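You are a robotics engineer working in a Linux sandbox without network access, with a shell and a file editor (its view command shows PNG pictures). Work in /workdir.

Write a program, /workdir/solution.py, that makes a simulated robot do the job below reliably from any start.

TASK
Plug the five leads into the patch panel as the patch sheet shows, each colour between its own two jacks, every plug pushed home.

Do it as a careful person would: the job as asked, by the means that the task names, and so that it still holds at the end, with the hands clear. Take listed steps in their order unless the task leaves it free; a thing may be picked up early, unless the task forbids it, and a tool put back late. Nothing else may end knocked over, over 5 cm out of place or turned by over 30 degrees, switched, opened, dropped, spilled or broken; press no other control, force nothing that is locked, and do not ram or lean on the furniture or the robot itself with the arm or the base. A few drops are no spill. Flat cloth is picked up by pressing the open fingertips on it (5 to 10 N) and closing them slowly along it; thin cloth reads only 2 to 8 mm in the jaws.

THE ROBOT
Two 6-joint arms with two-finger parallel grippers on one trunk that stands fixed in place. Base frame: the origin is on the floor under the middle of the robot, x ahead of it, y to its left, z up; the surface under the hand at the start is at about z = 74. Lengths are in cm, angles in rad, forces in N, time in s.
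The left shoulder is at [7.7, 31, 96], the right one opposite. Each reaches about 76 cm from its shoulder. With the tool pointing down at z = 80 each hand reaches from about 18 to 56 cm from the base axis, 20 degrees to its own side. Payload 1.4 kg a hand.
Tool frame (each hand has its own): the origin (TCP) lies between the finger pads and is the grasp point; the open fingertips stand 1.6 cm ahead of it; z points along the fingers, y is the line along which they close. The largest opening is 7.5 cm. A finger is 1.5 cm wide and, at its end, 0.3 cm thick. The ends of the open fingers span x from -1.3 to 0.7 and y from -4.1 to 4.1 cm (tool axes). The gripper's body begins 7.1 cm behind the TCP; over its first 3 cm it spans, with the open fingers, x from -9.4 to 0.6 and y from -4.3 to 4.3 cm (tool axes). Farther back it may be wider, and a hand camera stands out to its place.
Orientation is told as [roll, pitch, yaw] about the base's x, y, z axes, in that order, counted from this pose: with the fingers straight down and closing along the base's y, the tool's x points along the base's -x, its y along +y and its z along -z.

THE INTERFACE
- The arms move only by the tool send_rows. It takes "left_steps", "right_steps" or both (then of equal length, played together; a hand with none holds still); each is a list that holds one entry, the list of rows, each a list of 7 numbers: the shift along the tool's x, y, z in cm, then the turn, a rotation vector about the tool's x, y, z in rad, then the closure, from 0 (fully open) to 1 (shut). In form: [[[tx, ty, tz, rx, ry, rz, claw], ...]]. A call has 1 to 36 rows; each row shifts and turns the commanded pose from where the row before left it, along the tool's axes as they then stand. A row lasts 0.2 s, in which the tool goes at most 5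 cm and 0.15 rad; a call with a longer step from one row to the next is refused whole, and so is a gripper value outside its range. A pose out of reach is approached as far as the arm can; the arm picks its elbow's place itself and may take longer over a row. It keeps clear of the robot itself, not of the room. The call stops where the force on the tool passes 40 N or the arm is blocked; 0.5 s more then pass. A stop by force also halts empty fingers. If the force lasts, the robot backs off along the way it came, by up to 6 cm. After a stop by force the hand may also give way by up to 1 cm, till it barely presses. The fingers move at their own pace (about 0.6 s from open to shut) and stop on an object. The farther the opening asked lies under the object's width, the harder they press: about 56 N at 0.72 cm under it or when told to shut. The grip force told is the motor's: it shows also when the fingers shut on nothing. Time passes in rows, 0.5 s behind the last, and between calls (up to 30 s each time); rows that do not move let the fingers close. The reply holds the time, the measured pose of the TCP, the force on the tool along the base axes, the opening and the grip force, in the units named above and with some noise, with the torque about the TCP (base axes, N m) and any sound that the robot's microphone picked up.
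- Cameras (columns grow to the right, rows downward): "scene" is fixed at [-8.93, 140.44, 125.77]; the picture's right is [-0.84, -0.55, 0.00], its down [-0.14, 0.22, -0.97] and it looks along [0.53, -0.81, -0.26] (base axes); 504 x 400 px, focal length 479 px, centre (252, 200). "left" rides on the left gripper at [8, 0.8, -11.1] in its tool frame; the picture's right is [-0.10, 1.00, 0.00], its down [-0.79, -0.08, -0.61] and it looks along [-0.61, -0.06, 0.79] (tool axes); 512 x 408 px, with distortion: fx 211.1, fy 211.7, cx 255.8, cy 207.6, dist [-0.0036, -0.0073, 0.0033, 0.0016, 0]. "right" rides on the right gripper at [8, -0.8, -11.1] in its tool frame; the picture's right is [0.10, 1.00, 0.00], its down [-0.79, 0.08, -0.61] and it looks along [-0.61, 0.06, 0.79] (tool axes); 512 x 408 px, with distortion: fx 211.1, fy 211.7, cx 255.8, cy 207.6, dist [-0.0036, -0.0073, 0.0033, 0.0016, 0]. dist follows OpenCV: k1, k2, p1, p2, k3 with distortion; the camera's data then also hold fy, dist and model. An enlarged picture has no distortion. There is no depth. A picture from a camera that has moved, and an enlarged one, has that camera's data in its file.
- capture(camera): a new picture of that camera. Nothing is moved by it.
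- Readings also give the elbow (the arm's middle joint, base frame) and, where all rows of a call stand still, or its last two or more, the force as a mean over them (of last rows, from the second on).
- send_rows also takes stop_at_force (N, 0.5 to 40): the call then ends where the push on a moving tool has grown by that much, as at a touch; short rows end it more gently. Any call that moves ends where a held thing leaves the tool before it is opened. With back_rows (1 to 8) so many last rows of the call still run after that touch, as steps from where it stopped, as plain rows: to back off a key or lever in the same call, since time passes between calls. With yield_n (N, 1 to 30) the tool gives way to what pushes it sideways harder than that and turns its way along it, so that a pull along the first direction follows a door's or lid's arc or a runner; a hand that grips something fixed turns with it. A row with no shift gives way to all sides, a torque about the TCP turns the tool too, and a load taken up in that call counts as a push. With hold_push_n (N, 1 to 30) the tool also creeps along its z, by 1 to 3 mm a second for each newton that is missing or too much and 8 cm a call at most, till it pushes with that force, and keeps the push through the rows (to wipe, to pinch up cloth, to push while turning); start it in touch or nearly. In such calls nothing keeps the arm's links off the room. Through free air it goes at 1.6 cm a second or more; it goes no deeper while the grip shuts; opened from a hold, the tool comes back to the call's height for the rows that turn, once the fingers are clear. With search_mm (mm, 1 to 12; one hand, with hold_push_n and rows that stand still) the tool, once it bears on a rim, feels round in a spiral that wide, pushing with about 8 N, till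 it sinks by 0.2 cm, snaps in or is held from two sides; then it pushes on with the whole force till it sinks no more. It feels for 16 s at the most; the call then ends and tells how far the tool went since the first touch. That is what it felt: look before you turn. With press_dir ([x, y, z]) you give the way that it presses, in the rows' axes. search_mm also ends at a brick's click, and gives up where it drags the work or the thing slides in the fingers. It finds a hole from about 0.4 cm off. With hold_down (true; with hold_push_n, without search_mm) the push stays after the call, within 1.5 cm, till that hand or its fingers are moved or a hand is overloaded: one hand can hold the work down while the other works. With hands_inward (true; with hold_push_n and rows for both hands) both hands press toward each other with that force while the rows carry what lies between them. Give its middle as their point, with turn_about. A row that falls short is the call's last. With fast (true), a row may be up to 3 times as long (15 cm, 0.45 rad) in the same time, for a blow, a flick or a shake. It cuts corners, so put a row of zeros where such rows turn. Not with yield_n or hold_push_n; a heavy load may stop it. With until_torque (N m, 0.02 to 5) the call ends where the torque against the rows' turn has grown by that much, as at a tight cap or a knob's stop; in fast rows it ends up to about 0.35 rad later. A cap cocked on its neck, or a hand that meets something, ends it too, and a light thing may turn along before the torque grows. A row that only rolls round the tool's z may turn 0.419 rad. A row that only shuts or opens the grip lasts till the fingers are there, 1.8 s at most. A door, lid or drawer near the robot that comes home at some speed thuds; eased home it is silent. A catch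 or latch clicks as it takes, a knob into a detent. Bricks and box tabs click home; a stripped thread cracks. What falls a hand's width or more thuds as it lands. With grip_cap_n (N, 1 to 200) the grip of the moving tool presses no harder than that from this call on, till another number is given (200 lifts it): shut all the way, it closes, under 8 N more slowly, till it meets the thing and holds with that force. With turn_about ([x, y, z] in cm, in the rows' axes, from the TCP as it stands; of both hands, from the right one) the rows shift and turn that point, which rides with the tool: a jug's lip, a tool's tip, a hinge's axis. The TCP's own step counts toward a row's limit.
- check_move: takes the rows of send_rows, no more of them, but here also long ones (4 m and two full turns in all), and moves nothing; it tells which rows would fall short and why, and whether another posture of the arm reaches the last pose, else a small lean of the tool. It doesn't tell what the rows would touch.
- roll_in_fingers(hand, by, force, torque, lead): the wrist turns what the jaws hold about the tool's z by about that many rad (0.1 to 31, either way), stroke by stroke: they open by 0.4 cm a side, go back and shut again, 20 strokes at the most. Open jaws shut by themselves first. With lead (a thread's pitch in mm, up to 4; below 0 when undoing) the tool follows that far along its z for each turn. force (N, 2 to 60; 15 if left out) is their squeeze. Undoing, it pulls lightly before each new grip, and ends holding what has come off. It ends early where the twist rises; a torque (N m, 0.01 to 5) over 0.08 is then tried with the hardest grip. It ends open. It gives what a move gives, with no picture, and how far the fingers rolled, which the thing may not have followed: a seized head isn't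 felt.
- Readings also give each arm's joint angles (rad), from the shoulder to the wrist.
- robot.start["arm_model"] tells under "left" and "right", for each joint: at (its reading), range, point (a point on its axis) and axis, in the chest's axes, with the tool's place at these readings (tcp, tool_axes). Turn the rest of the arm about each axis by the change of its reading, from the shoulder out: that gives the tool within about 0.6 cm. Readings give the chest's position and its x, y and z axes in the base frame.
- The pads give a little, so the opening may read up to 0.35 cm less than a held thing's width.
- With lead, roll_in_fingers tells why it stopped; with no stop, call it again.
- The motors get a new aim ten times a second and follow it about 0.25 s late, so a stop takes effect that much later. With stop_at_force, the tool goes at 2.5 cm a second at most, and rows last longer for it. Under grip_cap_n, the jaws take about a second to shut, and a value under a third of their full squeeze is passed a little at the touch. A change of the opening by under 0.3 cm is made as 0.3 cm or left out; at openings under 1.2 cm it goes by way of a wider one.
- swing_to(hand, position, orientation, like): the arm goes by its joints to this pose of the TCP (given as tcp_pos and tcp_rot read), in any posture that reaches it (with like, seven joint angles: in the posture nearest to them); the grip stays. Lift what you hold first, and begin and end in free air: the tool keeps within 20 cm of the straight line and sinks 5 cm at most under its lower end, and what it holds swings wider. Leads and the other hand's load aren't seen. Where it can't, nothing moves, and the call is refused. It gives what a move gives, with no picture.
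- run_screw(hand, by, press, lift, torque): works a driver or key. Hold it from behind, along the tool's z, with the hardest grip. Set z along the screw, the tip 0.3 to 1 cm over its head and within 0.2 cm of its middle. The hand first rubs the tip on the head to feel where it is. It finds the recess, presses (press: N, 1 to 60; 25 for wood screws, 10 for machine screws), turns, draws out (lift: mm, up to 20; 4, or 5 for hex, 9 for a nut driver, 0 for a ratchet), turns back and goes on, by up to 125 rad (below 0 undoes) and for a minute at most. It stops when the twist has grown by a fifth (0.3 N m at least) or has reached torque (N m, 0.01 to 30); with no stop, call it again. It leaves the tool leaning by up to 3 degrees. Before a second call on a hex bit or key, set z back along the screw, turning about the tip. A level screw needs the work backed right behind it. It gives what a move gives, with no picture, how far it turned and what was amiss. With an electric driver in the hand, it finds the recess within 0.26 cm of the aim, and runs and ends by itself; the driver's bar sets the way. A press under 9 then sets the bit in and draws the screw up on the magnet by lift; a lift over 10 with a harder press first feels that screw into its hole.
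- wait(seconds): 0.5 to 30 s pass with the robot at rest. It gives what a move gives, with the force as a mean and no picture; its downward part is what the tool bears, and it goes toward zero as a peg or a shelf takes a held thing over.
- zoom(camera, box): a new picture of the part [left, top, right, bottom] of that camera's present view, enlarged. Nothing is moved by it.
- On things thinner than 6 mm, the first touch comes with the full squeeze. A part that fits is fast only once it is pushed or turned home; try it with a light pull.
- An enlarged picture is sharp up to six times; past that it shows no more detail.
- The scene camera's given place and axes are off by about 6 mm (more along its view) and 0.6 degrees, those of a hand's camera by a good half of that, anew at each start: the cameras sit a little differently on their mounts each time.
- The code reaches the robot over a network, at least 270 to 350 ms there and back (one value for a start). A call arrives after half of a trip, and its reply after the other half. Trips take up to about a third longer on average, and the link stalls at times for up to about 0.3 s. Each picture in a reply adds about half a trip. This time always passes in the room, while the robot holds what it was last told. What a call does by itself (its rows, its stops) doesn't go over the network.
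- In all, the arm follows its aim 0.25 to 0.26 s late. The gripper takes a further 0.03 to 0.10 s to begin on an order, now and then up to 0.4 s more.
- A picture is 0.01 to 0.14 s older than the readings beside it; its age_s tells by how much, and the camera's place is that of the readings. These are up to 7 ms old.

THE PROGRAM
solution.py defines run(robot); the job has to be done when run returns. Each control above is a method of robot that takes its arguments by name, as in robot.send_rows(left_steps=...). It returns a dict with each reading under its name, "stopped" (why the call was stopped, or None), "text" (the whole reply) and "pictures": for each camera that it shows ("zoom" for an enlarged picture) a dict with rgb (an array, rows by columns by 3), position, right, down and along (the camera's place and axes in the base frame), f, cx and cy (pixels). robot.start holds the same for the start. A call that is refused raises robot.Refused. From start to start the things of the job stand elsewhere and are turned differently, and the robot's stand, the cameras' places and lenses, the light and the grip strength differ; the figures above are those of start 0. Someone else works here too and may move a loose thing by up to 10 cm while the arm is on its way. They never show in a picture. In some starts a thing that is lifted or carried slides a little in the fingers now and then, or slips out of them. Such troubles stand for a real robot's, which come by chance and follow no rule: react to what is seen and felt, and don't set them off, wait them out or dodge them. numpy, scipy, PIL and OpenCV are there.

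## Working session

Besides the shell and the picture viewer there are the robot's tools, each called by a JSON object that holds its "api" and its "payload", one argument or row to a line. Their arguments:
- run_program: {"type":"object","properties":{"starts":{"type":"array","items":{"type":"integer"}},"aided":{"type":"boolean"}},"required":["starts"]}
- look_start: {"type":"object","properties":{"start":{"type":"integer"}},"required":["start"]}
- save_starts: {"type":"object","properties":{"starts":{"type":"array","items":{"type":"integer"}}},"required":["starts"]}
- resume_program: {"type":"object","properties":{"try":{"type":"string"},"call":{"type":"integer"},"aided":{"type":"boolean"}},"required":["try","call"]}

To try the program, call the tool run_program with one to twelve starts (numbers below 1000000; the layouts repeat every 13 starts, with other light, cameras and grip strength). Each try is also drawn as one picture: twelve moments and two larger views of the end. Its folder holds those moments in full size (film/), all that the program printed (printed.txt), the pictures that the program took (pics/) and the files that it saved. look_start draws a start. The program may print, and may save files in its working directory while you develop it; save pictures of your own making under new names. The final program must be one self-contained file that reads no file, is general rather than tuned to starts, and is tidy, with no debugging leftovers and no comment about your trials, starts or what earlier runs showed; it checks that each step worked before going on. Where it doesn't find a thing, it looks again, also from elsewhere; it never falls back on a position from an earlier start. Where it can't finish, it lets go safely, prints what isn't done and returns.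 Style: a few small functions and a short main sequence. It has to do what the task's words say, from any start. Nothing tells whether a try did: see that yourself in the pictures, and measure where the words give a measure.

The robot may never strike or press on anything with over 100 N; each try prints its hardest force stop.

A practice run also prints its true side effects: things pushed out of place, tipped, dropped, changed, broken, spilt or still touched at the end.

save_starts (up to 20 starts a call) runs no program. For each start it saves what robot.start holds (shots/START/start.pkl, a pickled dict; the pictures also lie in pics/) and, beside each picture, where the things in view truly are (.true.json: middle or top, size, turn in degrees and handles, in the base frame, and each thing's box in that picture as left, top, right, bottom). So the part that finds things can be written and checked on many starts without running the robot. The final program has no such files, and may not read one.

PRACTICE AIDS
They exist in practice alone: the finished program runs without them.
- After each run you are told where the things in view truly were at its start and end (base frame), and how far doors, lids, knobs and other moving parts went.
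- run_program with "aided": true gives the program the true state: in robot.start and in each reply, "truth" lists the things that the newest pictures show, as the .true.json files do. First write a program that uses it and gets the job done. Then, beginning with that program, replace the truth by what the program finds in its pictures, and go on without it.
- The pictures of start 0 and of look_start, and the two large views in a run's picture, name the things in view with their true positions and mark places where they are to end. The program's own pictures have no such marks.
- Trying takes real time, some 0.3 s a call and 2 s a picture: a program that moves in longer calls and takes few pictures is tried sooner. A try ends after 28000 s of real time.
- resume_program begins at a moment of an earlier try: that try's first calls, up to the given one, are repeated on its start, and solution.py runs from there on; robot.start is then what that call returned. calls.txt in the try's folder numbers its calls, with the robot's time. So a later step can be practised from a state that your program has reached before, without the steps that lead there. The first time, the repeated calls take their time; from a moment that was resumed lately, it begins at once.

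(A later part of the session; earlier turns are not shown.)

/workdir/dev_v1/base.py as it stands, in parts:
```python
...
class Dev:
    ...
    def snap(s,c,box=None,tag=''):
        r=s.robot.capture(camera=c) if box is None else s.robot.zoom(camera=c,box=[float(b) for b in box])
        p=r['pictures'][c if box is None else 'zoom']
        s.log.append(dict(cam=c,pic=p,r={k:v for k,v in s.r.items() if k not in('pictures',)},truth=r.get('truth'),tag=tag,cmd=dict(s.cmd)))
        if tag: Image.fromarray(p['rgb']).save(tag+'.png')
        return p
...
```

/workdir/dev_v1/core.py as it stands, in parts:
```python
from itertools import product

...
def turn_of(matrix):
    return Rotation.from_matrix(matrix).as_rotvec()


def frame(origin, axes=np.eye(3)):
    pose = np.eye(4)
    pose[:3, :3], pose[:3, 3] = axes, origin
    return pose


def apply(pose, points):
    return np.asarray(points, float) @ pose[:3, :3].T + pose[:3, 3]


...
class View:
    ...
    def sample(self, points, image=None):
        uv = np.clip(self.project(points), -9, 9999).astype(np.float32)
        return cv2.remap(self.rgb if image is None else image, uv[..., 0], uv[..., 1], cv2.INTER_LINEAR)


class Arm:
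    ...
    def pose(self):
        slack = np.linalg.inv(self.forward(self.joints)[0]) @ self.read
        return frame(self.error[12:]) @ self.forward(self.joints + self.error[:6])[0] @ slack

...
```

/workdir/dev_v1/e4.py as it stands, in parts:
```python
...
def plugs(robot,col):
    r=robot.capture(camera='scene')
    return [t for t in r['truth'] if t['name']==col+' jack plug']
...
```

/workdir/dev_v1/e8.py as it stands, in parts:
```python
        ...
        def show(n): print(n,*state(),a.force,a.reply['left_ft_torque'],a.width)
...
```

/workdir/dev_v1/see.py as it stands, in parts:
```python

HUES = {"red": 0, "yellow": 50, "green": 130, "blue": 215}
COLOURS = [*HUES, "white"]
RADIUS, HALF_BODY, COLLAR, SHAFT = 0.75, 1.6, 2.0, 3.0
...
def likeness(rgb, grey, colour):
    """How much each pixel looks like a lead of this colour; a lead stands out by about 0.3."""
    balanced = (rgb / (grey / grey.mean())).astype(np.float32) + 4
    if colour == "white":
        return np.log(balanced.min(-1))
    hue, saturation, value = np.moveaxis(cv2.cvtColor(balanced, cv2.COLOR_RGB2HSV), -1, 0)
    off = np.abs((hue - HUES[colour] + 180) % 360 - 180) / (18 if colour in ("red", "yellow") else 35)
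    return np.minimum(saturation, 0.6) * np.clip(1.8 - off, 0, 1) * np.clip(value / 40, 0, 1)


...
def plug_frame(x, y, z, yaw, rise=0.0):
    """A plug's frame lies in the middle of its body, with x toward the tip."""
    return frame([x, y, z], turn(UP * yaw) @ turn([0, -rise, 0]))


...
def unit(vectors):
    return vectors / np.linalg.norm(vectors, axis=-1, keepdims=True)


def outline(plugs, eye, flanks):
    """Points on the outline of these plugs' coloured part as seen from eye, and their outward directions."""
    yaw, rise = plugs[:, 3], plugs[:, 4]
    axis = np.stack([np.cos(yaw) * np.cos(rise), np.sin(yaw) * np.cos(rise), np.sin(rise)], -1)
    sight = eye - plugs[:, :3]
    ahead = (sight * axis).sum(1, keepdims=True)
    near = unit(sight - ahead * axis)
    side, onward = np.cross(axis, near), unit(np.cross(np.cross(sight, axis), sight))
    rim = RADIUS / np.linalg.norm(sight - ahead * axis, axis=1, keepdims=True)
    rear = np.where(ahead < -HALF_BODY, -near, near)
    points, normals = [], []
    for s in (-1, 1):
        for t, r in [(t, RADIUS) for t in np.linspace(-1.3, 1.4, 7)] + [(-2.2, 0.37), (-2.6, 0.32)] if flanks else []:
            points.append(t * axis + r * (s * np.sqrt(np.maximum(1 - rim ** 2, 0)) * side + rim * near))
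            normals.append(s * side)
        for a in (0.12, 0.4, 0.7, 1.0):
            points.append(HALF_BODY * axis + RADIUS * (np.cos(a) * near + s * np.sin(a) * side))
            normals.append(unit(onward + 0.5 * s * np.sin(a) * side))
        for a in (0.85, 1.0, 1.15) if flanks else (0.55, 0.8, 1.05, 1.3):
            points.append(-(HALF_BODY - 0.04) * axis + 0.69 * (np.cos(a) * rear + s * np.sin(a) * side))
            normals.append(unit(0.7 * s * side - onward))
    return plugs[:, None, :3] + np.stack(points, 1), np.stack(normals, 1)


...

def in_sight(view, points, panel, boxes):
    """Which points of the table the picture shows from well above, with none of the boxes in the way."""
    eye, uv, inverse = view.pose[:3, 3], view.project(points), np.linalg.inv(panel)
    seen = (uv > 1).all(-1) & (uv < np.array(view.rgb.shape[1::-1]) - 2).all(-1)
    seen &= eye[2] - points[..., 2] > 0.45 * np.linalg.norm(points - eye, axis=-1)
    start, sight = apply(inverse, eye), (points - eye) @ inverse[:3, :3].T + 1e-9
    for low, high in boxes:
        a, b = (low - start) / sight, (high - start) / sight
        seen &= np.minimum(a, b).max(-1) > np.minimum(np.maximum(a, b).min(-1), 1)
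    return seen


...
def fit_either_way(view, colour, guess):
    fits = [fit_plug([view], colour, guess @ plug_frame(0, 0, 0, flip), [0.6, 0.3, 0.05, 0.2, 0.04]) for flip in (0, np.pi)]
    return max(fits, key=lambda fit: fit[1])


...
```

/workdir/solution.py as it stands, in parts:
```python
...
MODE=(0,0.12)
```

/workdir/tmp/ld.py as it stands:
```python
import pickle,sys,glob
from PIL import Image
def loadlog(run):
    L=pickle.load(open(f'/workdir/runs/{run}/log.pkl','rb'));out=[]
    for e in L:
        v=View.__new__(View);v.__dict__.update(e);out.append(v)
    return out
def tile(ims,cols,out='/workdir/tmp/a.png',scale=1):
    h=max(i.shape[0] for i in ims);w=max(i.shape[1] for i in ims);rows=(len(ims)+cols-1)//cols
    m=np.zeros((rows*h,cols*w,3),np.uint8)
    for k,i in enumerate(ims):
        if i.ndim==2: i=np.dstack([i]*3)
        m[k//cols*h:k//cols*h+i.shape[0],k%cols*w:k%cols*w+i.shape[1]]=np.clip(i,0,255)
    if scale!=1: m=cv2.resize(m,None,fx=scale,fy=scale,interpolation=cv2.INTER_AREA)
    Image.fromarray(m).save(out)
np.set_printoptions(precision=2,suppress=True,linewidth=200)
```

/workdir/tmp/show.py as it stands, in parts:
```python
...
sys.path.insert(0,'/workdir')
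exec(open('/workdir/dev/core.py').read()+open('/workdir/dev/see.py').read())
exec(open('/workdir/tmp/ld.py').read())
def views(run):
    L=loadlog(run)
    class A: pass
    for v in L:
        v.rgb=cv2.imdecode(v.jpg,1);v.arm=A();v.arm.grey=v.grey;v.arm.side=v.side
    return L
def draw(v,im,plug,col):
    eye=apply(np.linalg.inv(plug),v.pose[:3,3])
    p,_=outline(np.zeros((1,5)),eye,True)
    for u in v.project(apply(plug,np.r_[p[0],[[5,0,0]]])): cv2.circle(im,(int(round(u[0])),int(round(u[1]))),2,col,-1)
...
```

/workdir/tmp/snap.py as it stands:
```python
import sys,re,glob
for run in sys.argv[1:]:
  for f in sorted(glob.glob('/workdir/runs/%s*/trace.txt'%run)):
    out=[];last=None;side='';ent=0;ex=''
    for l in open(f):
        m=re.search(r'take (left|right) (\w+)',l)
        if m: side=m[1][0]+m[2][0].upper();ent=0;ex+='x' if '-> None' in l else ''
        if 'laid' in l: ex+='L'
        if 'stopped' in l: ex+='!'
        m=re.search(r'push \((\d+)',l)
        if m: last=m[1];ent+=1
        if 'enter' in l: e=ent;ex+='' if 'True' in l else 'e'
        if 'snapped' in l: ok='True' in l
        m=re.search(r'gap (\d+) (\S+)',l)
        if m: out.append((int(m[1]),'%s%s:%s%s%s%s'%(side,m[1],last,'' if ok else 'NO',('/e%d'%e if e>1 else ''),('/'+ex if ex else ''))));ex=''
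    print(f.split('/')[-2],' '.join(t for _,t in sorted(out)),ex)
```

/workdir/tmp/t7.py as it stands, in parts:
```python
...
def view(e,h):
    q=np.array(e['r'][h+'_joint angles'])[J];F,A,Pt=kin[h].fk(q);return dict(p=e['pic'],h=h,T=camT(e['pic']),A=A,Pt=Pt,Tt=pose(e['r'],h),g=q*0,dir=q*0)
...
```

```bash
cd /workdir
grep -B3 -E "take .*None" runs/015_start[12]/trace.txt runs/014_start1/trace.txt | grep -vE "plans|verify|wide|^--" | sed 's/runs.01//; s/.trace.txt//; s/  */ /g' | cut -c1-210; sed -n '/take left yellow.*1.3/,/snapped/p' runs/015_start2/trace.txt | tail -28 | sed 's/  */ /g' | cut -c1-170
```

```text
5_start1- 605 fit take #98 <35.7 -14.8 74.8 y-62 r-0> q0.98 d [0.19 0.28 0.08] [-0. -0.05 -0.01]
5_start1- 608 fit take #99 <35.7 -14.7 74.9 y-62 r-1> q0.56 d [-0.07 -0. 0.08] [ 0. 0.02 -0. ]
5_start1: 608 take left yellow <35.4 -14.7 74.8 y-61 r-3> pitch,yaw [-0.7 0. ] -> None 2.44
5_start1- 634 fit take #107 <35.7 -14.8 74.9 y-62 r-0> q0.97 d [0.21 0.29 0.09] [-0. -0.06 -0.01]
5_start1- 637 fit take #108 <35.7 -14.7 74.9 y-62 r-0> q0.60 d [-0.01 0.01 0.02] [-0. 0. 0.]
5_start1: 637 take left yellow <35.3 -14.7 74.8 y-61 r-4> pitch,yaw [-0.7 0. ] -> None 2.44
5_start1- 661 fit take #114 <35.8 -14.7 74.8 y-62 r0> q0.96 d [0.19 0.41 0.06] [-0. -0.06 -0. ]
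5_start1- 664 fit take #115 <35.7 -14.7 74.9 y-62 r-1> q0.65 d [-0.07 0. 0.08] [-0. 0.02 0. ]
5_start1: 664 take left yellow <35.3 -14.8 74.8 y-62 r-4> pitch,yaw [-0.7 0. ] -> None 2.44
5_start2- 185 fit take #46 <20.8 19.8 74.8 y105 r1> q0.97 d [ 0.21 -0.39 0.05] [ 0. -0.05 0.02]
5_start2- 188 fit take #47 <21.0 20.1 74.7 y105 r1> q0.68 d [ 0.18 -0.25 -0.13] [-0. -0. -0.01]
5_start2: 188 take right white <20.5 19.5 74.8 y104 r-2> pitch,yaw [-0.7 0. ] -> None 2.51
5_start2- 209 ! left take {'left hand out of reach, approached as far as the arm can': "row 17 (row 17: the arm would meet the robot's body; short by 2.6 cm and 0.0 rad)"} [20.62 20.57 86.33 0.01 -0.55 -1.34]
5_start2: 209 take left white <20.7 19.7 74.8 y-77 r2> pitch,yaw [-0.55 0. ] -> None 4.51
5_start2- 229 fit take #55 <38.8 39.2 74.7 y25 r-2> q0.46 d [-0.54 1.43 -0.02] [-0. 0.01 0.07]
5_start2: 229 take left white <39.8 38.1 74.7 y21 r-1> pitch,yaw [-0.7 0. ] -> None 4.51
5_start2- 257 fit take #68 <38.7 39.1 74.7 y26 r-3> q0.46 d [-0.66 1.36 -0.03] [-0. 0.01 0.06]
5_start2: 257 take left white <39.8 38.1 74.7 y22 r-2> pitch,yaw [-0.7 0. ] -> None 4.51
5_start2- 285 fit take #80 <38.8 39.1 74.7 y25 r-3> q0.46 d [-0.55 1.23 -0.04] [-0. 0.02 0.05]
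5_start2: 285 take left white <39.8 38.1 74.7 y22 r-2> pitch,yaw [-0.7 0. ] -> None 4.51
5_start2- 313 fit take #92 <38.8 39.1 74.7 y25 r-1> q0.44 d [-0.51 1.21 -0.01] [ 0. -0. 0.08]
5_start2: 313 take left white <39.7 38.1 74.7 y20 r-1> pitch,yaw [-0.7 0. ] -> None 4.51
5_start2- 440 fit take #109 <41.2 -21.4 74.7 y1 r-2> q0.99 d [ 0.12 -0.17 -0.07] [-0. 0.03 0. ]
5_start2- 443 fit take #110 <41.1 -21.4 74.7 y1 r-2> q0.61 d [-0.03 -0.01 0.03] [ 0. 0.02 -0. ]
5_start2: 443 take right red <41.0 -21.2 74.7 y1 r0> pitch,yaw [-0.7 0. ] -> None 2.51
5_start2- 800 fit take #153 <38.6 -20.7 74.7 y-4 r-1> q0.99 d [ 0.03 -0.04 -0.06] [-0. 0.04 0.02]
5_start2- 803 fit take #154 <38.6 -20.7 74.7 y-4 r-2> q0.62 d [-0.03 -0.01 0.03] [ 0. 0.01 -0. ]
5_start2: 803 take right yellow <38.6 -20.7 74.8 y-5 r1> pitch,yaw [-0.7 0. ] -> None 2.51
5_start2- 817 fit take #158 <38.6 -20.7 74.7 y-4 r-1> q0.99 d [ 0.07 -0.07 -0.04] [-0. 0.04 0.02]
5_start2- 820 fit take #159 <38.6 -20.7 74.7 y-4 r-2> q0.59 d [ 0. -0.01 0. ] [ 0. 0.01 -0. ]
5_start2: 820 take right yellow <38.6 -20.6 74.7 y-5 r1> pitch,yaw [-0.7 0. ] -> None 2.51
5_start2- 948 fit take #177 <34.3 -13.1 74.9 y-74 r1> q0.98 d [ 0.61 -0.13 0.17] [-0. -0.09 -0.01]
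5_start2- 952 fit take #178 <34.5 -12.9 74.9 y-74 r1> q0.60 d [-0.06 0.24 0.04] [-0. -0.01 -0. ]
5_start2: 952 take left yellow <34.3 -12.4 74.8 y-73 r-4> pitch,yaw [-0.7 0. ] -> None 2.51
4_start1- 614 fit take #91 <35.7 -14.9 74.8 y-65 r0> q0.95 d [0.41 0.14 0.02] [-0. -0.07 -0.01]
4_start1- 617 fit take #92 <35.8 -15.0 74.7 y-65 r1> q0.58 d [ 0.09 -0. -0.09] [ 0. -0.02 0. ]
4_start1: 617 take left yellow <35.4 -14.6 74.8 y-64 r-4> pitch,yaw [-0.7 0. ] -> None 2.47
4_start1- 792 fit take #112 <43.5 44.6 74.5 y42 r-0> q0.96 d [ 0.14 -0.03 -0.24] [ 0. 0.02 -0. ]
4_start1- 795 fit take #113 <43.4 44.6 74.5 y42 r-0> q0.69 d [-0.02 0.01 0.02] [-0. -0.01 -0. ]
4_start1: 795 take left green <43.3 44.5 74.7 y43 r1> pitch,yaw [-0.7 0. ] -> None 2.47
 898 push (4, 0, 0, 0) True [-1.77 0.04 0.06] [ 0.1 -0.2 -0.1] [-3.0, 0.1, -0.6] 1.31 dev 3.4
 898 enter True
 904 push (8, 0, 0.12) True [-0.98 0.04 0.19] [-1.4 -0.8 -0. ] [-6.2, 1.4, -0.6] 1.31 dev 6.3
 910 push (11, 0, 0.12) True [-0.54 0.1 0.21] [-0.8 -0.2 0.1] [-13.7, 2.0, 2.3] 1.31 dev 8.9
 916 push (14, 0, 0.12) True [-0.11 0.13 0.24] [-1.1 -0.5 0.1] [-15.7, 1.1, 1.1] 1.31 dev 11.3
 923 ! left push {'heard': 'snap'} [45.15 17.88 78.66 -0.02 -0.74 0.01]
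 923 push (17, 0, 0.12) True [0.58 0.13 0.34] [-0.7 -0.9 0.3] [-18.2, 2.7, 0.8] 1.31 dev 13.5
 928 snapped True
 984 take left yellow <34.3 -12.4 74.8 y-73 r-4> pitch,yaw [-0.7 0. ] -> [ 0.16 -0. 0.1 ] 1.31
 990 carry True T[36.78 28.21 81.93 0. -0.7 -0.01] 1.31
 993 ring #186 [ 0. 0.05 -0.19] q0.85
 993 fit aim #186 <39.6 28.2 81.0 y-0 r1> q0.93 d [-0.02 -0.02 0.01] [-0. -0.01 -0. ]
 1003 push (4, 0, 0, 0) True [-2.67 0.02 -0.44] [ 0.2 1.2 -0.1] [-6.8, 1.1, 1.3] 1.31 dev 3.9
 1009 push (5, 2.5, 0, 0) True [-2.63 0.1 -0.4 ] [ 0.2 1.1 -0.1] [-2.9, 0.0, -0.6] 1.31 dev 4.8
 1015 push (4, 0, 0, 0.7) True [-2.64 0.23 -0.67] [-0.6 1.4 -0.9] [-4.7, -1.2, -1.4] 1.31 dev 4.1
 1021 push (8, 3, 0, 0) True [-2.55 -0.02 -0.58] [ 0.1 1.1 -0.2] [-5.8, -1.1, -1.5] 1.31 dev 7.4
 1023 push (0,) True [-2.75 0.04 -0.64] [ 0. 1.8 -0.1] [-1.0, -0.5, -2.0] 1.31 dev 1.0
 1025 enter False
 1028 ring #187 [ 0. 0.07 -0.17] q0.80
 1028 fit aim #187 <39.9 28.2 81.2 y-1 r2> q0.93 d [ 0.04 -0.03 -0.01] [-0. -0.02 -0.01]
 1038 push (4, 0, 0, 0) True [-2.02 0.04 0.21] [-0.5 -0.3 -0.3] [-2.2, -1.3, -0.4] 1.31 dev 2.3
 1044 push (5, 2.5, 0, 0) True [-1.44 -0. 0.19] [-0.4 -0.7 -0.2] [-3.7, -0.3, -0.7] 1.31 dev 3.1
 1044 enter True
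 1050 push (8, 0, 0.12) True [-0.58 -0.15 0.22] [-0.9 -0.9 -0.1] [-6.8, 0.3, 0.1] 1.31 dev 5.5
 1056 push (11, 0, 0.12) True [-0.12 -0.12 0.26] [-1. -0.2 -0. ] [-11.5, 0.5, 0.4] 1.31 dev 8.3
 1062 ! left push {'heard': 'snap'} [45.42 28.17 82.06 -0.02 -0.69 0.01]
 1062 push (14, 0, 0.12) True [ 0.67 -0.11 0.28] [-0.8 -0.8 -0.1] [-13.5, 0.3, -1.2] 1.31 dev 10.6
 1067 snapped True
```

```bash
cd /workdir && python3 tmp/show.py -c4 -s0.8 015_start1 98 99 015_start2 46 47 109 110 177 178 186 187 55 49; sed -n '/ 188 /,/ 229 /p' runs/015_start2/trace.txt | sed 's/  */ /g' | cut -c1-120
```

```text
 188 fit take #47 <21.0 20.1 74.7 y105 r1> q0.68 d [ 0.18 -0.25 -0.13] [-0. -0. -0.01]
 188 take right white <20.5 19.5 74.8 y104 r-2> pitch,yaw [-0.7 0. ] -> None 2.51
 195 wide #48 right white 12 [29.05 3. 90.07]
 195 verify white #49 <20.7 19.7 74.8 y-77 r2> q0.97
 195 verify white #50 <50.7 -35.8 74.8 y-152 r1> q0.84
 195 plans 0 of ways [('l', np.float64(-0.7), 9, 0.0), ('r', np.float64(-0.7), 9, 0.0)] -> None
 209 ! left take {'left hand out of reach, approached as far as the arm can': "row 17 (row 17: the arm would meet the ro
 209 take left white <20.7 19.7 74.8 y-77 r2> pitch,yaw [-0.55 0. ] -> None 4.51
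 217 wide #51 right white 11 [40.26 -5.12 90.22]
 217 verify white #52 <39.8 38.1 74.7 y21 r-1> q0.82
 217 verify white #53 <35.6 36.1 74.8 y-161 r-5> q0.71
 217 verify white #54 <36.1 36.1 74.7 y-145 r-1> q0.74
 217 plans 1 of ways [('l', np.float64(-0.7), 9, 0.0), ('r', np.float64(-0.7), 9, 0.0)] -> ('left', 9, 0.0)
 229 fit take #55 <38.8 39.2 74.7 y25 r-2> q0.46 d [-0.54 1.43 -0.02] [-0. 0.01 0.07]
```

View /workdir/tmp/a.png

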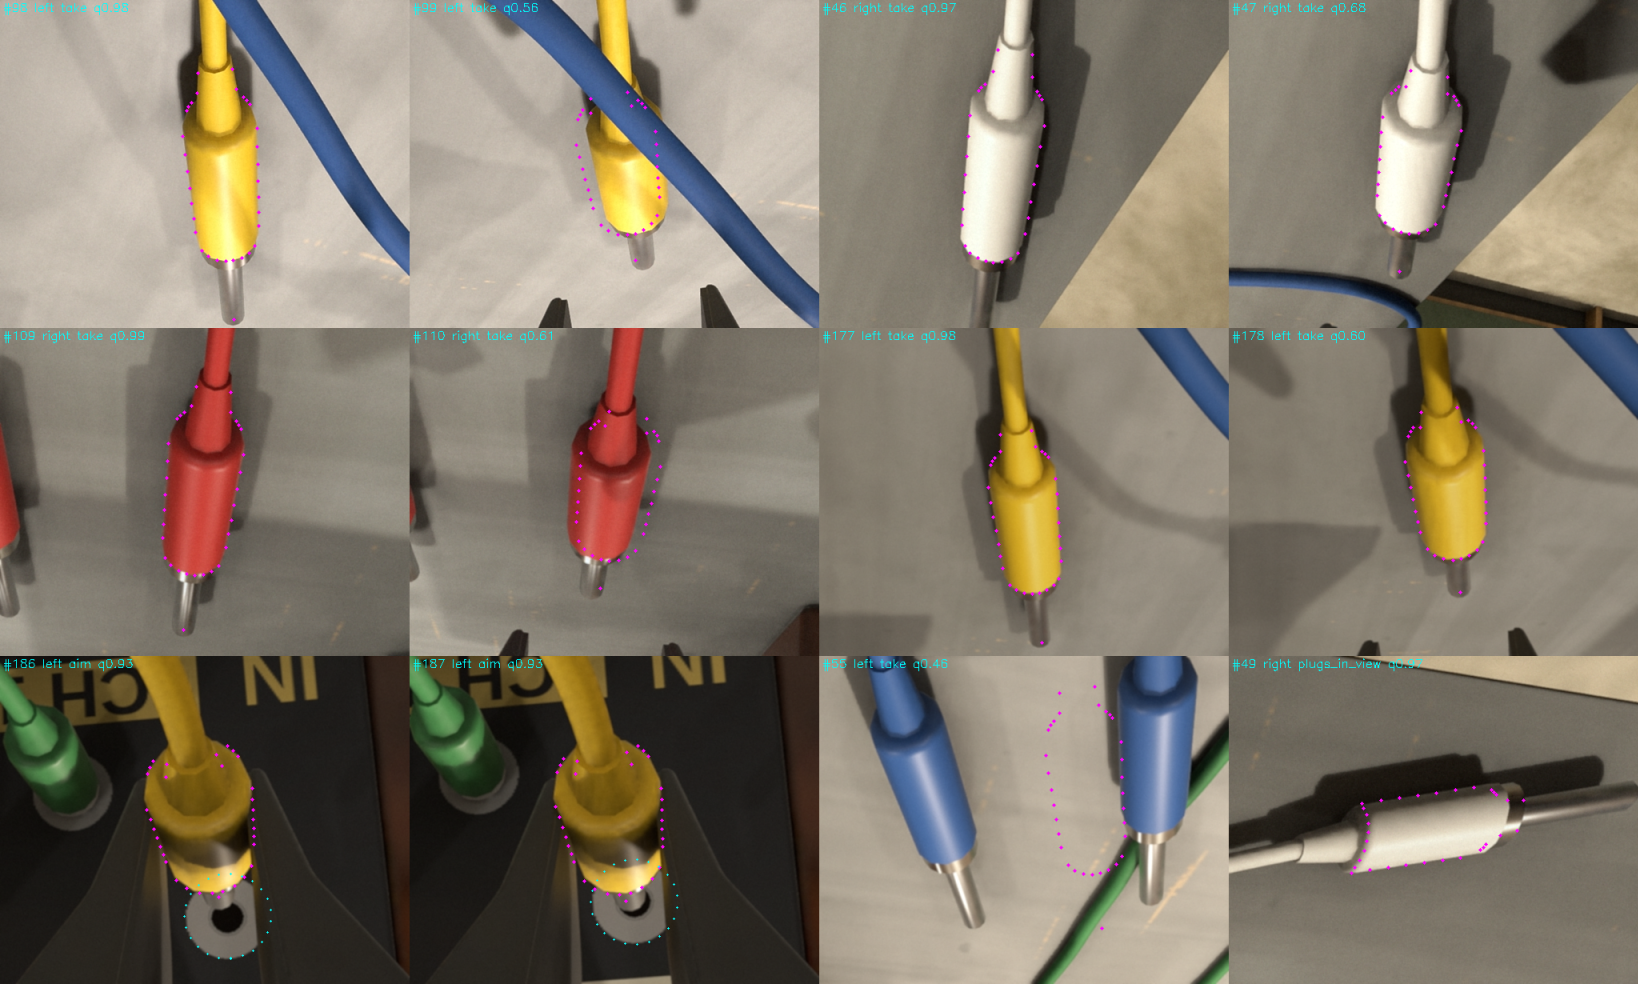

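```bash
cd /workdir
grep -h -B1 -E " gap (9|7) " runs/012_start[13]/trace.txt runs/011*/trace.txt runs/012_start4/trace.txt | grep fit | cut -c1-100; python3 tmp/show.py -c4 -s0.8 011_start0 41 51 100 22 012_start3 111 117 121 012_start1 $(grep -h -B1 -E " gap 9 " runs/012_start1/trace.txt | grep -o '#[0-9]*' | tr -d '#')
```

```text
  247      fit gap_at #56 <46.5 -0.9 77.6 y-1 r0> q0.63 d [ 1.31  0.02 -0.  ] [-0.   -0.   -0.01]
  526      fit gap_at #94 <45.7 13.0 77.7 y-0 r0> q0.73 d [ 0.33 -0.03  0.01] [ 0.   -0.01  0.01]
  206      fit gap_at #54 <46.4 -1.6 77.7 y1 r1> q0.69 d [ 1.15 -0.01  0.  ] [ 0.   -0.02  0.02]
  616      fit gap_at #117 <45.5 12.6 77.7 y1 r2> q0.74 d [ 0.2  -0.03  0.02] [ 0.   -0.03  0.01]
  156      fit gap_at #41 <46.4 -6.3 77.6 y0 r1> q0.74 d [ 1.1  -0.02  0.  ] [-0.   -0.01 -0.  ]
  593      fit gap_at #100 <45.4 7.8 77.7 y-0 r1> q0.84 d [0.14 0.02 0.01] [-0.   -0.02 -0.  ]
  288      fit gap_at #102 <46.6 -1.0 77.6 y-0 r-0> q0.78 d [1.13 0.04 0.  ] [-0.  0.  0.]
  662      fit gap_at #159 <45.9 13.0 77.8 y-1 r-0> q0.70 d [ 0.33 -0.01 -0.  ] [-0.    0.01  0.  ]
```

View /workdir/tmp/a.png

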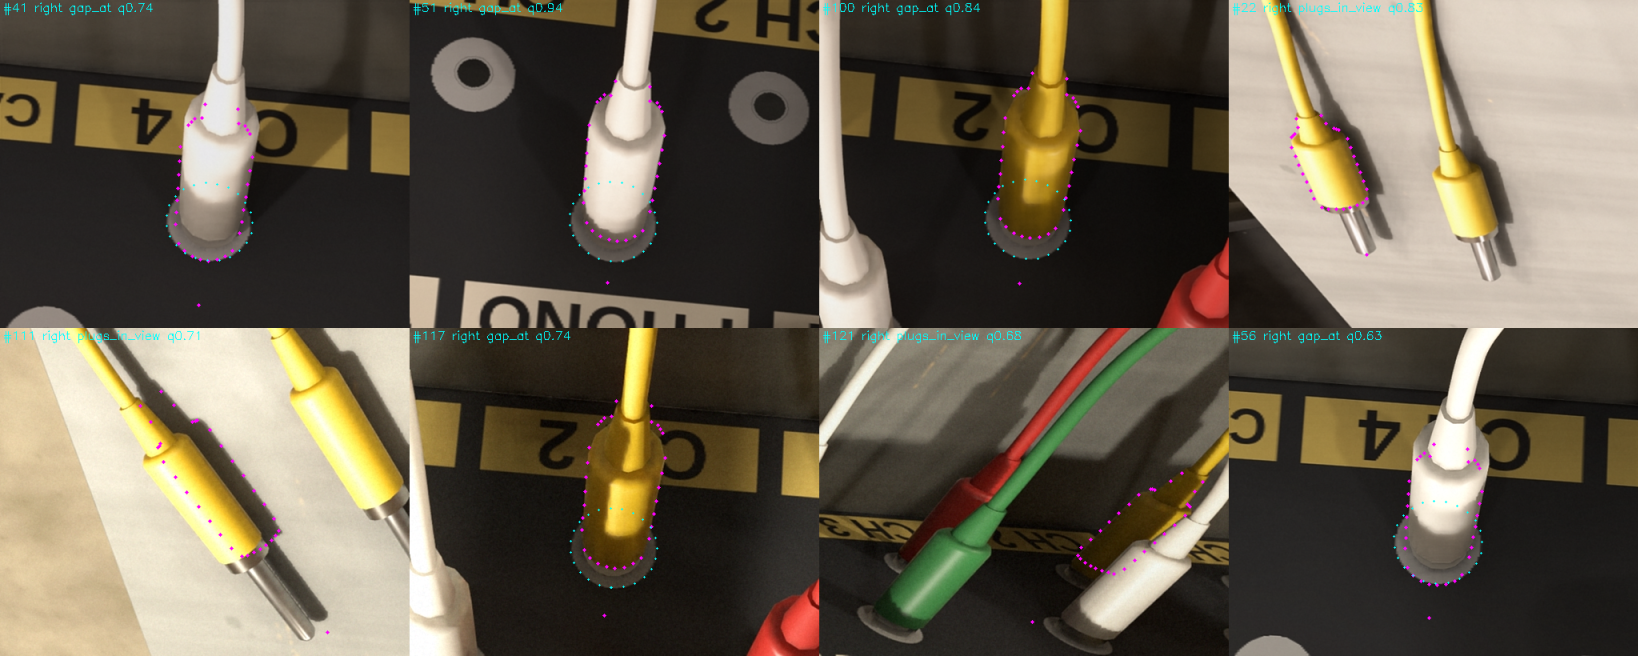

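```bash
cd /workdir && cat > tmp/t30.py <<'E'
exec(open('/workdir/tmp/show.py').read().split("if __name__")[0])
ims=[]
for run,ns in [('012_start3',[111,117,110]),('011_start0',[22,95,97])]:
    L=views(run)
    for n in ns:
        v=L[n];ims.append(likeness(v.rgb,v.grey,'yellow')*400);print(run,n,v.grey,np.median(v.rgb.reshape(-1,3),0))
tile(ims,3,scale=.8)
E
python3 tmp/t30.py
```

```text
012_start3 111 [146. 140. 124.] [225. 210. 183.]
012_start3 117 [146. 140. 124.] [42. 35. 23.]
012_start3 110 [146. 140. 124.] [110.  95.  76.]
011_start0 22 [144. 135. 125.] [213. 199. 183.]
011_start0 95 [144. 135. 125.] [213. 199. 183.]
011_start0 97 [144. 135. 125.] [188. 176. 161.]
```

View /workdir/tmp/a.png

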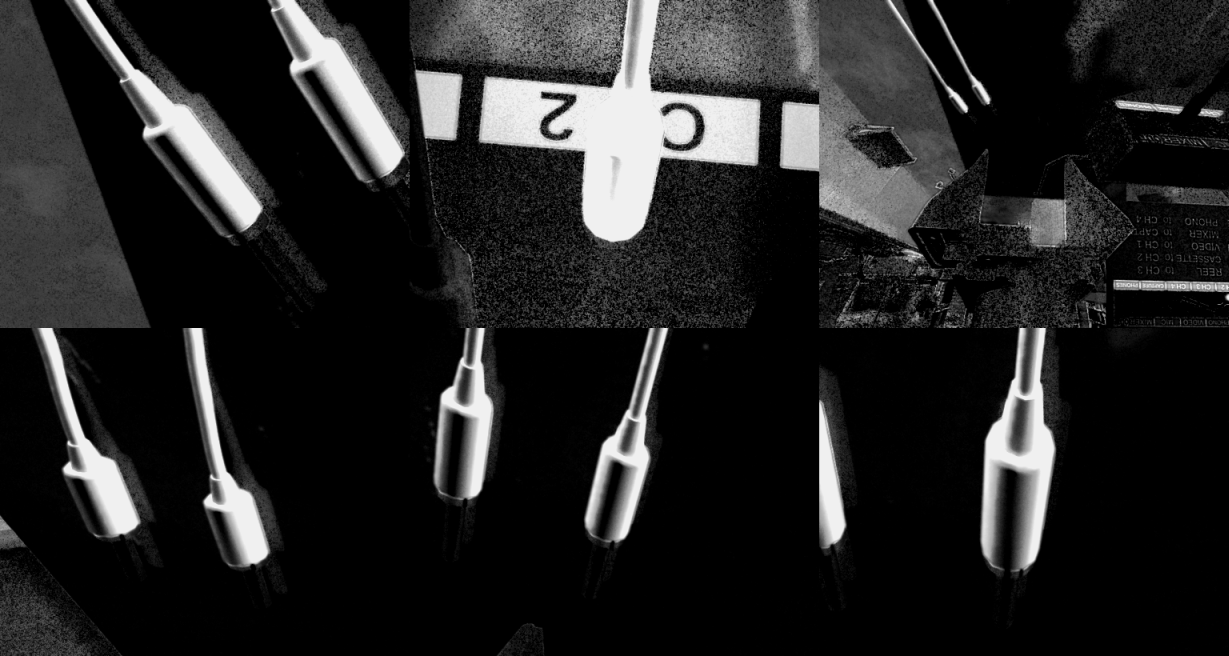

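```bash
cd /workdir && python3 - <<'E'
s=open('dev/see.py').read()
s=s.replace('''HUES = {"red": 0, "yellow": 50, "green": 130, "blue": 215}''','''HUES = {"red": (0, 18), "yellow": (58, 23), "green": (135, 30), "blue": (215, 32)}''')
s=s.replace('''    off = np.abs((hue - HUES[colour] + 180) % 360 - 180) / (18 if colour in ("red", "yellow") else 35)
    return np.minimum(saturation, 0.6) * np.clip(1.8 - off, 0, 1) * np.clip(value / 40, 0, 1)''','''    off = np.abs((hue - HUES[colour][0] + 180) % 360 - 180) / HUES[colour][1]
    vivid = np.clip(np.minimum(saturation, 2 * saturation - 0.3), 0, 0.6)
    return vivid * np.clip(1.8 - off, 0, 1) * np.clip(value / 40, 0, 1)''')
a=s.index('def outline(');b=s.index('def in_sight(')
s=s[:a]+'''def outline(plugs, eye, band, flanks):
    """Pairs of points just inside and just outside these plugs' coloured part as seen from eye."""
    yaw, rise = plugs[:, 3], plugs[:, 4]
    axis = np.stack([np.cos(yaw) * np.cos(rise), np.sin(yaw) * np.cos(rise), np.sin(rise)], -1)
    sight = eye - plugs[:, :3]
    ahead = (sight * axis).sum(1, keepdims=True)
    near = unit(sight - ahead * axis)
    side, onward = np.cross(axis, near), unit(np.cross(np.cross(sight, axis), sight))
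    rim = RADIUS / np.linalg.norm(sight - ahead * axis, axis=1, keepdims=True)
    rear = np.where(ahead < -HALF_BODY, -near, near)
    edges, ends = [], []
    for s in (-1, 1):
        for a in (0.12, 0.4, 0.7, 1.0):
            edges.append((HALF_BODY * axis + RADIUS * (np.cos(a) * near + s * np.sin(a) * side), onward + 0.5 * s * np.sin(a) * side))
        for a in (0.85, 1.0, 1.15) if flanks else (0.55, 0.8, 1.05, 1.3):
            edges.append(((0.04 - HALF_BODY) * axis + 0.69 * (np.cos(a) * rear + s * np.sin(a) * side), 0.7 * s * side - onward))
        if flanks:
            for t, r in [(t, RADIUS - 0.01) for t in np.linspace(-1.3, 1.4, 7)] + [(-2.2, 0.37), (-2.6, 0.32)]:
                edges.append((t * axis + r * (s * np.sqrt(np.maximum(1 - rim ** 2, 0)) * side + rim * near), s * side))
            ends += [(-2.1 * axis + s * 0.15 * side, t * axis + s * 0.17 * side) for t in (3.2, 4.0)]
    pairs = [(point - band * unit(outward), point + band * unit(outward)) for point, outward in edges] + ends
    return plugs[:, None, :3] + np.moveaxis(np.array(pairs), 0, 2)


@lru_cache(maxsize=4)
def lead_image(view, colour):
    """The picture's likeness to this colour, left blank where other leads are."""
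    others = np.max([likeness(view.rgb, view.arm.grey, other) for other in HUES if other != colour], 0)
    image = cv2.GaussianBlur(likeness(view.rgb, view.arm.grey, colour), (0, 0), 0.7)
    return np.where(cv2.blur(others, (3, 3)) > 0.33, np.nan, image)


def outline_match(view, colour, guess, steps, band, flanks=True):
    """How well (up to 1) the plugs that lie these steps (x, y, z, yaw, rise) from guess suit the picture."""
    pairs = apply(guess, outline(steps, apply(np.linalg.inv(guess), view.pose[:3, 3]), band, flanks))
    inner, outer = (view.sample(points, lead_image(view, colour)) for points in pairs)
    contrast = np.tanh((inner - outer) / 0.2)
    return np.nansum(contrast, 1) / (contrast.shape[1] - 0.6 * np.isnan(contrast).sum(1))


def fit_plug(view, colour, guess, spread, flanks=True):
    """The plug near guess that best suits the picture, and how well; spread is the doubt of each step."""
    pixel = np.linalg.norm(view.pose[:3, 3] - guess[:3, 3]) / view.f
    random, mean, cover = np.random.default_rng(0), np.zeros(5), np.eye(5)
    for band in np.geomspace(0.4 if flanks else 0.15, max(0.03, 1.2 * pixel), 14):
        steps = random.multivariate_normal(mean, cover, 600)
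        cost = (0.004 if flanks else 0.02) * (steps ** 2).sum(1) - outline_match(view, colour, guess, steps * spread, band, flanks)
        best = steps[np.argsort(cost)[:50]]
        mean, cover = best.mean(0), 0.4 * cover + 1.1 * np.cov(best.T)
    quality = outline_match(view, colour, guess, mean[None] * spread, max(0.12, 1.6 * pixel), flanks)[0]
    return guess @ plug_frame(*mean * spread), quality


'''+s[b:]
s=s.replace("fit_plug([view], colour, guess @","fit_plug(view, colour, guess @")
open('dev/see.py','w').write(s)
c=open('dev/core.py').read()
c=c.replace("from itertools import product","from functools import lru_cache\nfrom itertools import product")
open('dev/core.py','w').write(c)
t=open('tmp/show.py').read()
t=t.replace("p,_=outline(np.zeros((1,5)),eye,True)","p=outline(np.zeros((1,5)),eye,0,True)[0]")
open('tmp/show.py','w').write(t)
E
cat > tmp/t31.py <<'E'
exec(open('/workdir/tmp/show.py').read().split("if __name__")[0])
import time
rows=[]
for run in sys.argv[1:]:
    L=views(run)
    for n,v in enumerate(L):
        if not hasattr(v,'fit'): continue
        if v.tag=='plugs_in_view':
            p,q=fit_either_way(v,v.colour,v.guess)
        elif v.tag=='take':
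            p,q=fit_plug(v,v.colour,v.guess,[.6,.5,.2,.12,.04])
        elif v.tag=='aim':
            p,q=fit_plug(v,v.colour,v.guess,[0.25, 0.15, 0.25, 0.01, 0.06],flanks=False)
        elif v.tag=='gap_at':
            seat=v.jack@frame(v.shift-[2,0,0])
            steps=np.array([[-g,y,0,0,0] for g in np.arange(-.25,2.7,.05) for y in np.arange(-.2,.21,.05)])
            sc=outline_match(v,v.colour,seat,steps,.1);q=sc.max();p=seat@plug_frame(*steps[sc>q-.02].mean(0))
            print('gap',run,n,v.colour,'%.2f q%.2f'%(-steps[sc>q-.02,0].mean(),q),'old %.2f'%-(np.linalg.inv(seat)@v.fit)[0,3]) if v.colour=='white' or q<.8 or abs(steps[sc.argmax(),0])>.2 else 0
        else: continue
        d=np.linalg.inv(v.fit)@p
        rows.append((v.tag,run,n,v.colour,v.q,q,d[:3,3],np.degrees(np.linalg.norm(turn_of(d[:3,:3]))),p[2,3]))
for tag in('plugs_in_view','take','aim'):
    R=[r for r in rows if r[0]==tag];print(tag,len(R),np.histogram([r[5] for r in R],[0,.5,.6,.7,.8,.85,.9,.95,1.01])[0])
    for r in R:
        if (tag=='plugs_in_view' and (.66<r[5]<.9 or (r[4]>.8 and (r[5]<.9 or r[7]>10)))) or (tag!='plugs_in_view' and (r[5]<.88 or r[7]>4)): print('  ',r[1],r[2],r[3],'%.2f->%.2f'%r[4:6],r[6],'%.0f'%r[7])
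print('take z',np.percentile([r[8] for r in rows if r[0]=='take'],[0,5,50,95,100]))
E
python3 tmp/t31.py 012_start3 015_start2 012_start2 012_start1 011_start0
```

```text
gap 012_start3 43 white 0.07 q0.95 old -0.02
gap 012_start3 54 white 0.10 q0.77 old -0.85
gap 012_start3 117 yellow -0.12 q0.75 old 0.10
gap 015_start2 38 white 0.15 q0.91 old -0.03
gap 012_start2 38 white 0.03 q0.94 old -0.06
gap 012_start2 49 white -0.16 q0.79 old -0.81
gap 012_start2 77 red 2.31 q0.94 old 2.37
gap 012_start2 84 green 1.40 q0.87 old 1.36
gap 012_start2 126 yellow 0.37 q0.90 old 0.37
gap 012_start1 41 white 0.02 q0.97 old -0.09
gap 012_start1 56 white -0.05 q0.68 old -1.01
gap 012_start1 94 yellow -0.05 q0.78 old -0.03
gap 012_start1 111 green 1.15 q0.87 old 1.14
gap 011_start0 41 white 0.07 q0.84 old -0.80
gap 011_start0 51 white 0.13 q0.96 old 0.01
plugs_in_view 299 [ 81  29  16  10   1   8  17 136]
   012_start3 22 yellow 0.67->0.87 [ 0.07 -0.65  0.02] 2
   012_start3 33 yellow 0.73->0.72 [-0.02 -0.07 -0.  ] 5
   012_start3 79 red 0.73->0.71 [-0.05  0.01 -0.01] 2
   012_start3 87 red 0.71->0.67 [-0.01  0.03 -0.02] 0
   012_start3 111 yellow 0.71->0.86 [ 0.06 -0.58  0.02] 1
   012_start3 121 yellow 0.68->0.67 [-0.   -0.07 -0.  ] 2
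   012_start3 124 yellow 0.65->0.70 [-0.01 -0.01 -0.  ] 2
   015_start2 45 white 0.82->0.40 [-2.32  0.44  0.07] 165
   015_start2 50 white 0.84->0.62 [-0.03  0.04  0.  ] 2
   015_start2 52 white 0.82->0.65 [ 1.05 -0.25  0.06] 156
   015_start2 57 white 0.94->0.88 [-0.03 -0.03 -0.01] 3
   015_start2 63 white 0.82->0.63 [ 1.09 -0.21  0.03] 157
   015_start2 70 white 0.95->0.86 [-0.07 -0.    0.  ] 7
   015_start2 76 white 0.83->0.59 [ 1.09 -0.22  0.04] 158
   015_start2 82 white 0.95->0.87 [-0.05 -0.03  0.01] 5
   015_start2 89 white 0.83->0.62 [ 1.08 -0.25  0.04] 160
   015_start2 120 red 0.74->0.70 [ 0.01  0.02 -0.01] 2
   015_start2 135 green 0.72->0.73 [ 0.01 -0.01 -0.02] 1
   012_start2 45 white 0.82->0.37 [-2.26  0.44  0.09] 163
   012_start2 72 red 0.74->0.69 [ 0.01  0.03 -0.02] 2
   012_start2 86 green 0.67->0.71 [-0.01 -0.   -0.01] 1
   012_start1 23 yellow 0.93->0.83 [ 0.01 -0.02 -0.01] 0
   012_start1 24 green 0.77->0.79 [ 0.01  0.03 -0.01] 2
   012_start1 45 white 0.82->0.60 [ 0.27 -0.22  0.02] 11
   011_start0 22 yellow 0.83->0.89 [-0.03  0.03  0.  ] 1
   011_start0 26 blue 0.63->0.86 [-1.19  0.19  0.03] 175
   011_start0 34 blue 0.58->0.69 [-2.23  0.42  0.02] 166
   011_start0 61 red 0.75->0.71 [ 0.01  0.01 -0.01] 1
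   011_start0 75 blue 0.87->0.87 [-0. -0.  0.] 0
   011_start0 89 green 0.66->0.72 [-0.41 -0.05 -0.03] 2
   011_start0 104 yellow 0.67->0.70 [-0. -0. -0.] 1
take 147 [  4   0   1  15   2   1  21 103]
   012_start3 126 yellow 0.83->0.80 [-0.96  0.02  0.  ] 15
   012_start3 127 yellow 0.56->0.68 [-0.45  0.03  0.13] 1
   012_start3 133 yellow 0.71->0.78 [ 0.02 -0.   -0.01] 0
   012_start3 134 yellow 0.38->0.70 [-0.33  0.17  0.14] 4
   012_start3 141 yellow 0.72->0.78 [ 0.03 -0.01  0.01] 2
   012_start3 142 yellow 0.35->0.71 [-0.31  0.26  0.1 ] 4
   012_start3 149 yellow 0.70->0.78 [-0.02 -0.01  0.01] 0
   012_start3 155 yellow 0.70->0.77 [-0.03 -0.    0.03] 1
   012_start3 161 yellow 0.71->0.78 [-0.02 -0.    0.01] 0
   012_start3 162 yellow 0.42->0.73 [-0.23  0.2   0.02] 5
   012_start3 169 yellow 0.60->0.79 [ 0.01 -0.01 -0.01] 1
   012_start3 176 yellow 0.71->0.78 [-0.03 -0.01  0.03] 1
   012_start3 177 yellow 0.39->0.71 [-0.2   0.26  0.01] 4
   012_start3 185 yellow 0.71->0.78 [ 0.02 -0.01 -0.  ] 1
   012_start3 186 yellow 0.35->0.71 [-0.3   0.23  0.1 ] 4
   015_start2 55 white 0.46->0.27 [ 1.33 -0.26  0.13] 10
   015_start2 68 white 0.46->0.24 [ 1.41 -0.27  0.12] 10
   015_start2 80 white 0.46->0.27 [ 1.31 -0.25  0.18] 10
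   015_start2 92 white 0.44->0.32 [ 1.07 -0.23  0.12] 8
   012_start1 53 white 0.73->0.76 [ 0.02  0.01 -0.03] 1
   012_start1 85 red 0.95->0.85 [ 0.55 -0.01 -0.14] 1
   012_start1 102 yellow 0.77->0.74 [ 0.09  0.02 -0.02] 0
aim 49 [ 0  0  1  2  0  5 17 24]
   012_start3 101 green 0.94->0.87 [0.   0.   0.01] 1
   012_start2 48 white 0.87->0.87 [0. 0. 0.] 0
   012_start1 55 white 0.77->0.63 [-0.  0.  0.] 0
   012_start1 86 red 0.74->0.75 [-0.01 -0.    0.  ] 0
   012_start1 93 yellow 0.79->0.80 [-0. -0. -0.] 0
take z [74.01 74.14 74.63 74.94 75.07]
```

```bash
cd /workdir && cat > tmp/t32.py <<'E'
exec(open('/workdir/tmp/show.py').read().split("if __name__")[0])
ims=[]
for t in sys.argv[1:]:
    if not t.isdigit(): L=views(t);continue
    v=L[int(t)]
    if v.tag=='plugs_in_view': p,q=fit_either_way(v,v.colour,v.guess)
    elif v.tag=='aim': p,q=fit_plug(v,v.colour,v.guess,[0.25, 0.15, 0.25, 0.01, 0.06],flanks=False)
    else: p,q=fit_plug(v,v.colour,v.guess,[.6,.5,.2,.12,.04])
    im=v.rgb.copy();im[np.isnan(lead_image(v,v.colour))]//=2;draw(v,im,p,(255,0,255));cv2.putText(im,'#%s %s q%.2f'%(t,v.tag,q),(3,14),0,.5,(0,255,255),1);ims.append(im)
tile(ims,4,scale=.8)
E
python3 tmp/t32.py 015_start2 57 70 012_start1 55 86 93 53 102 85 24 012_start3 134 33 111
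```

```text
(no output)
```

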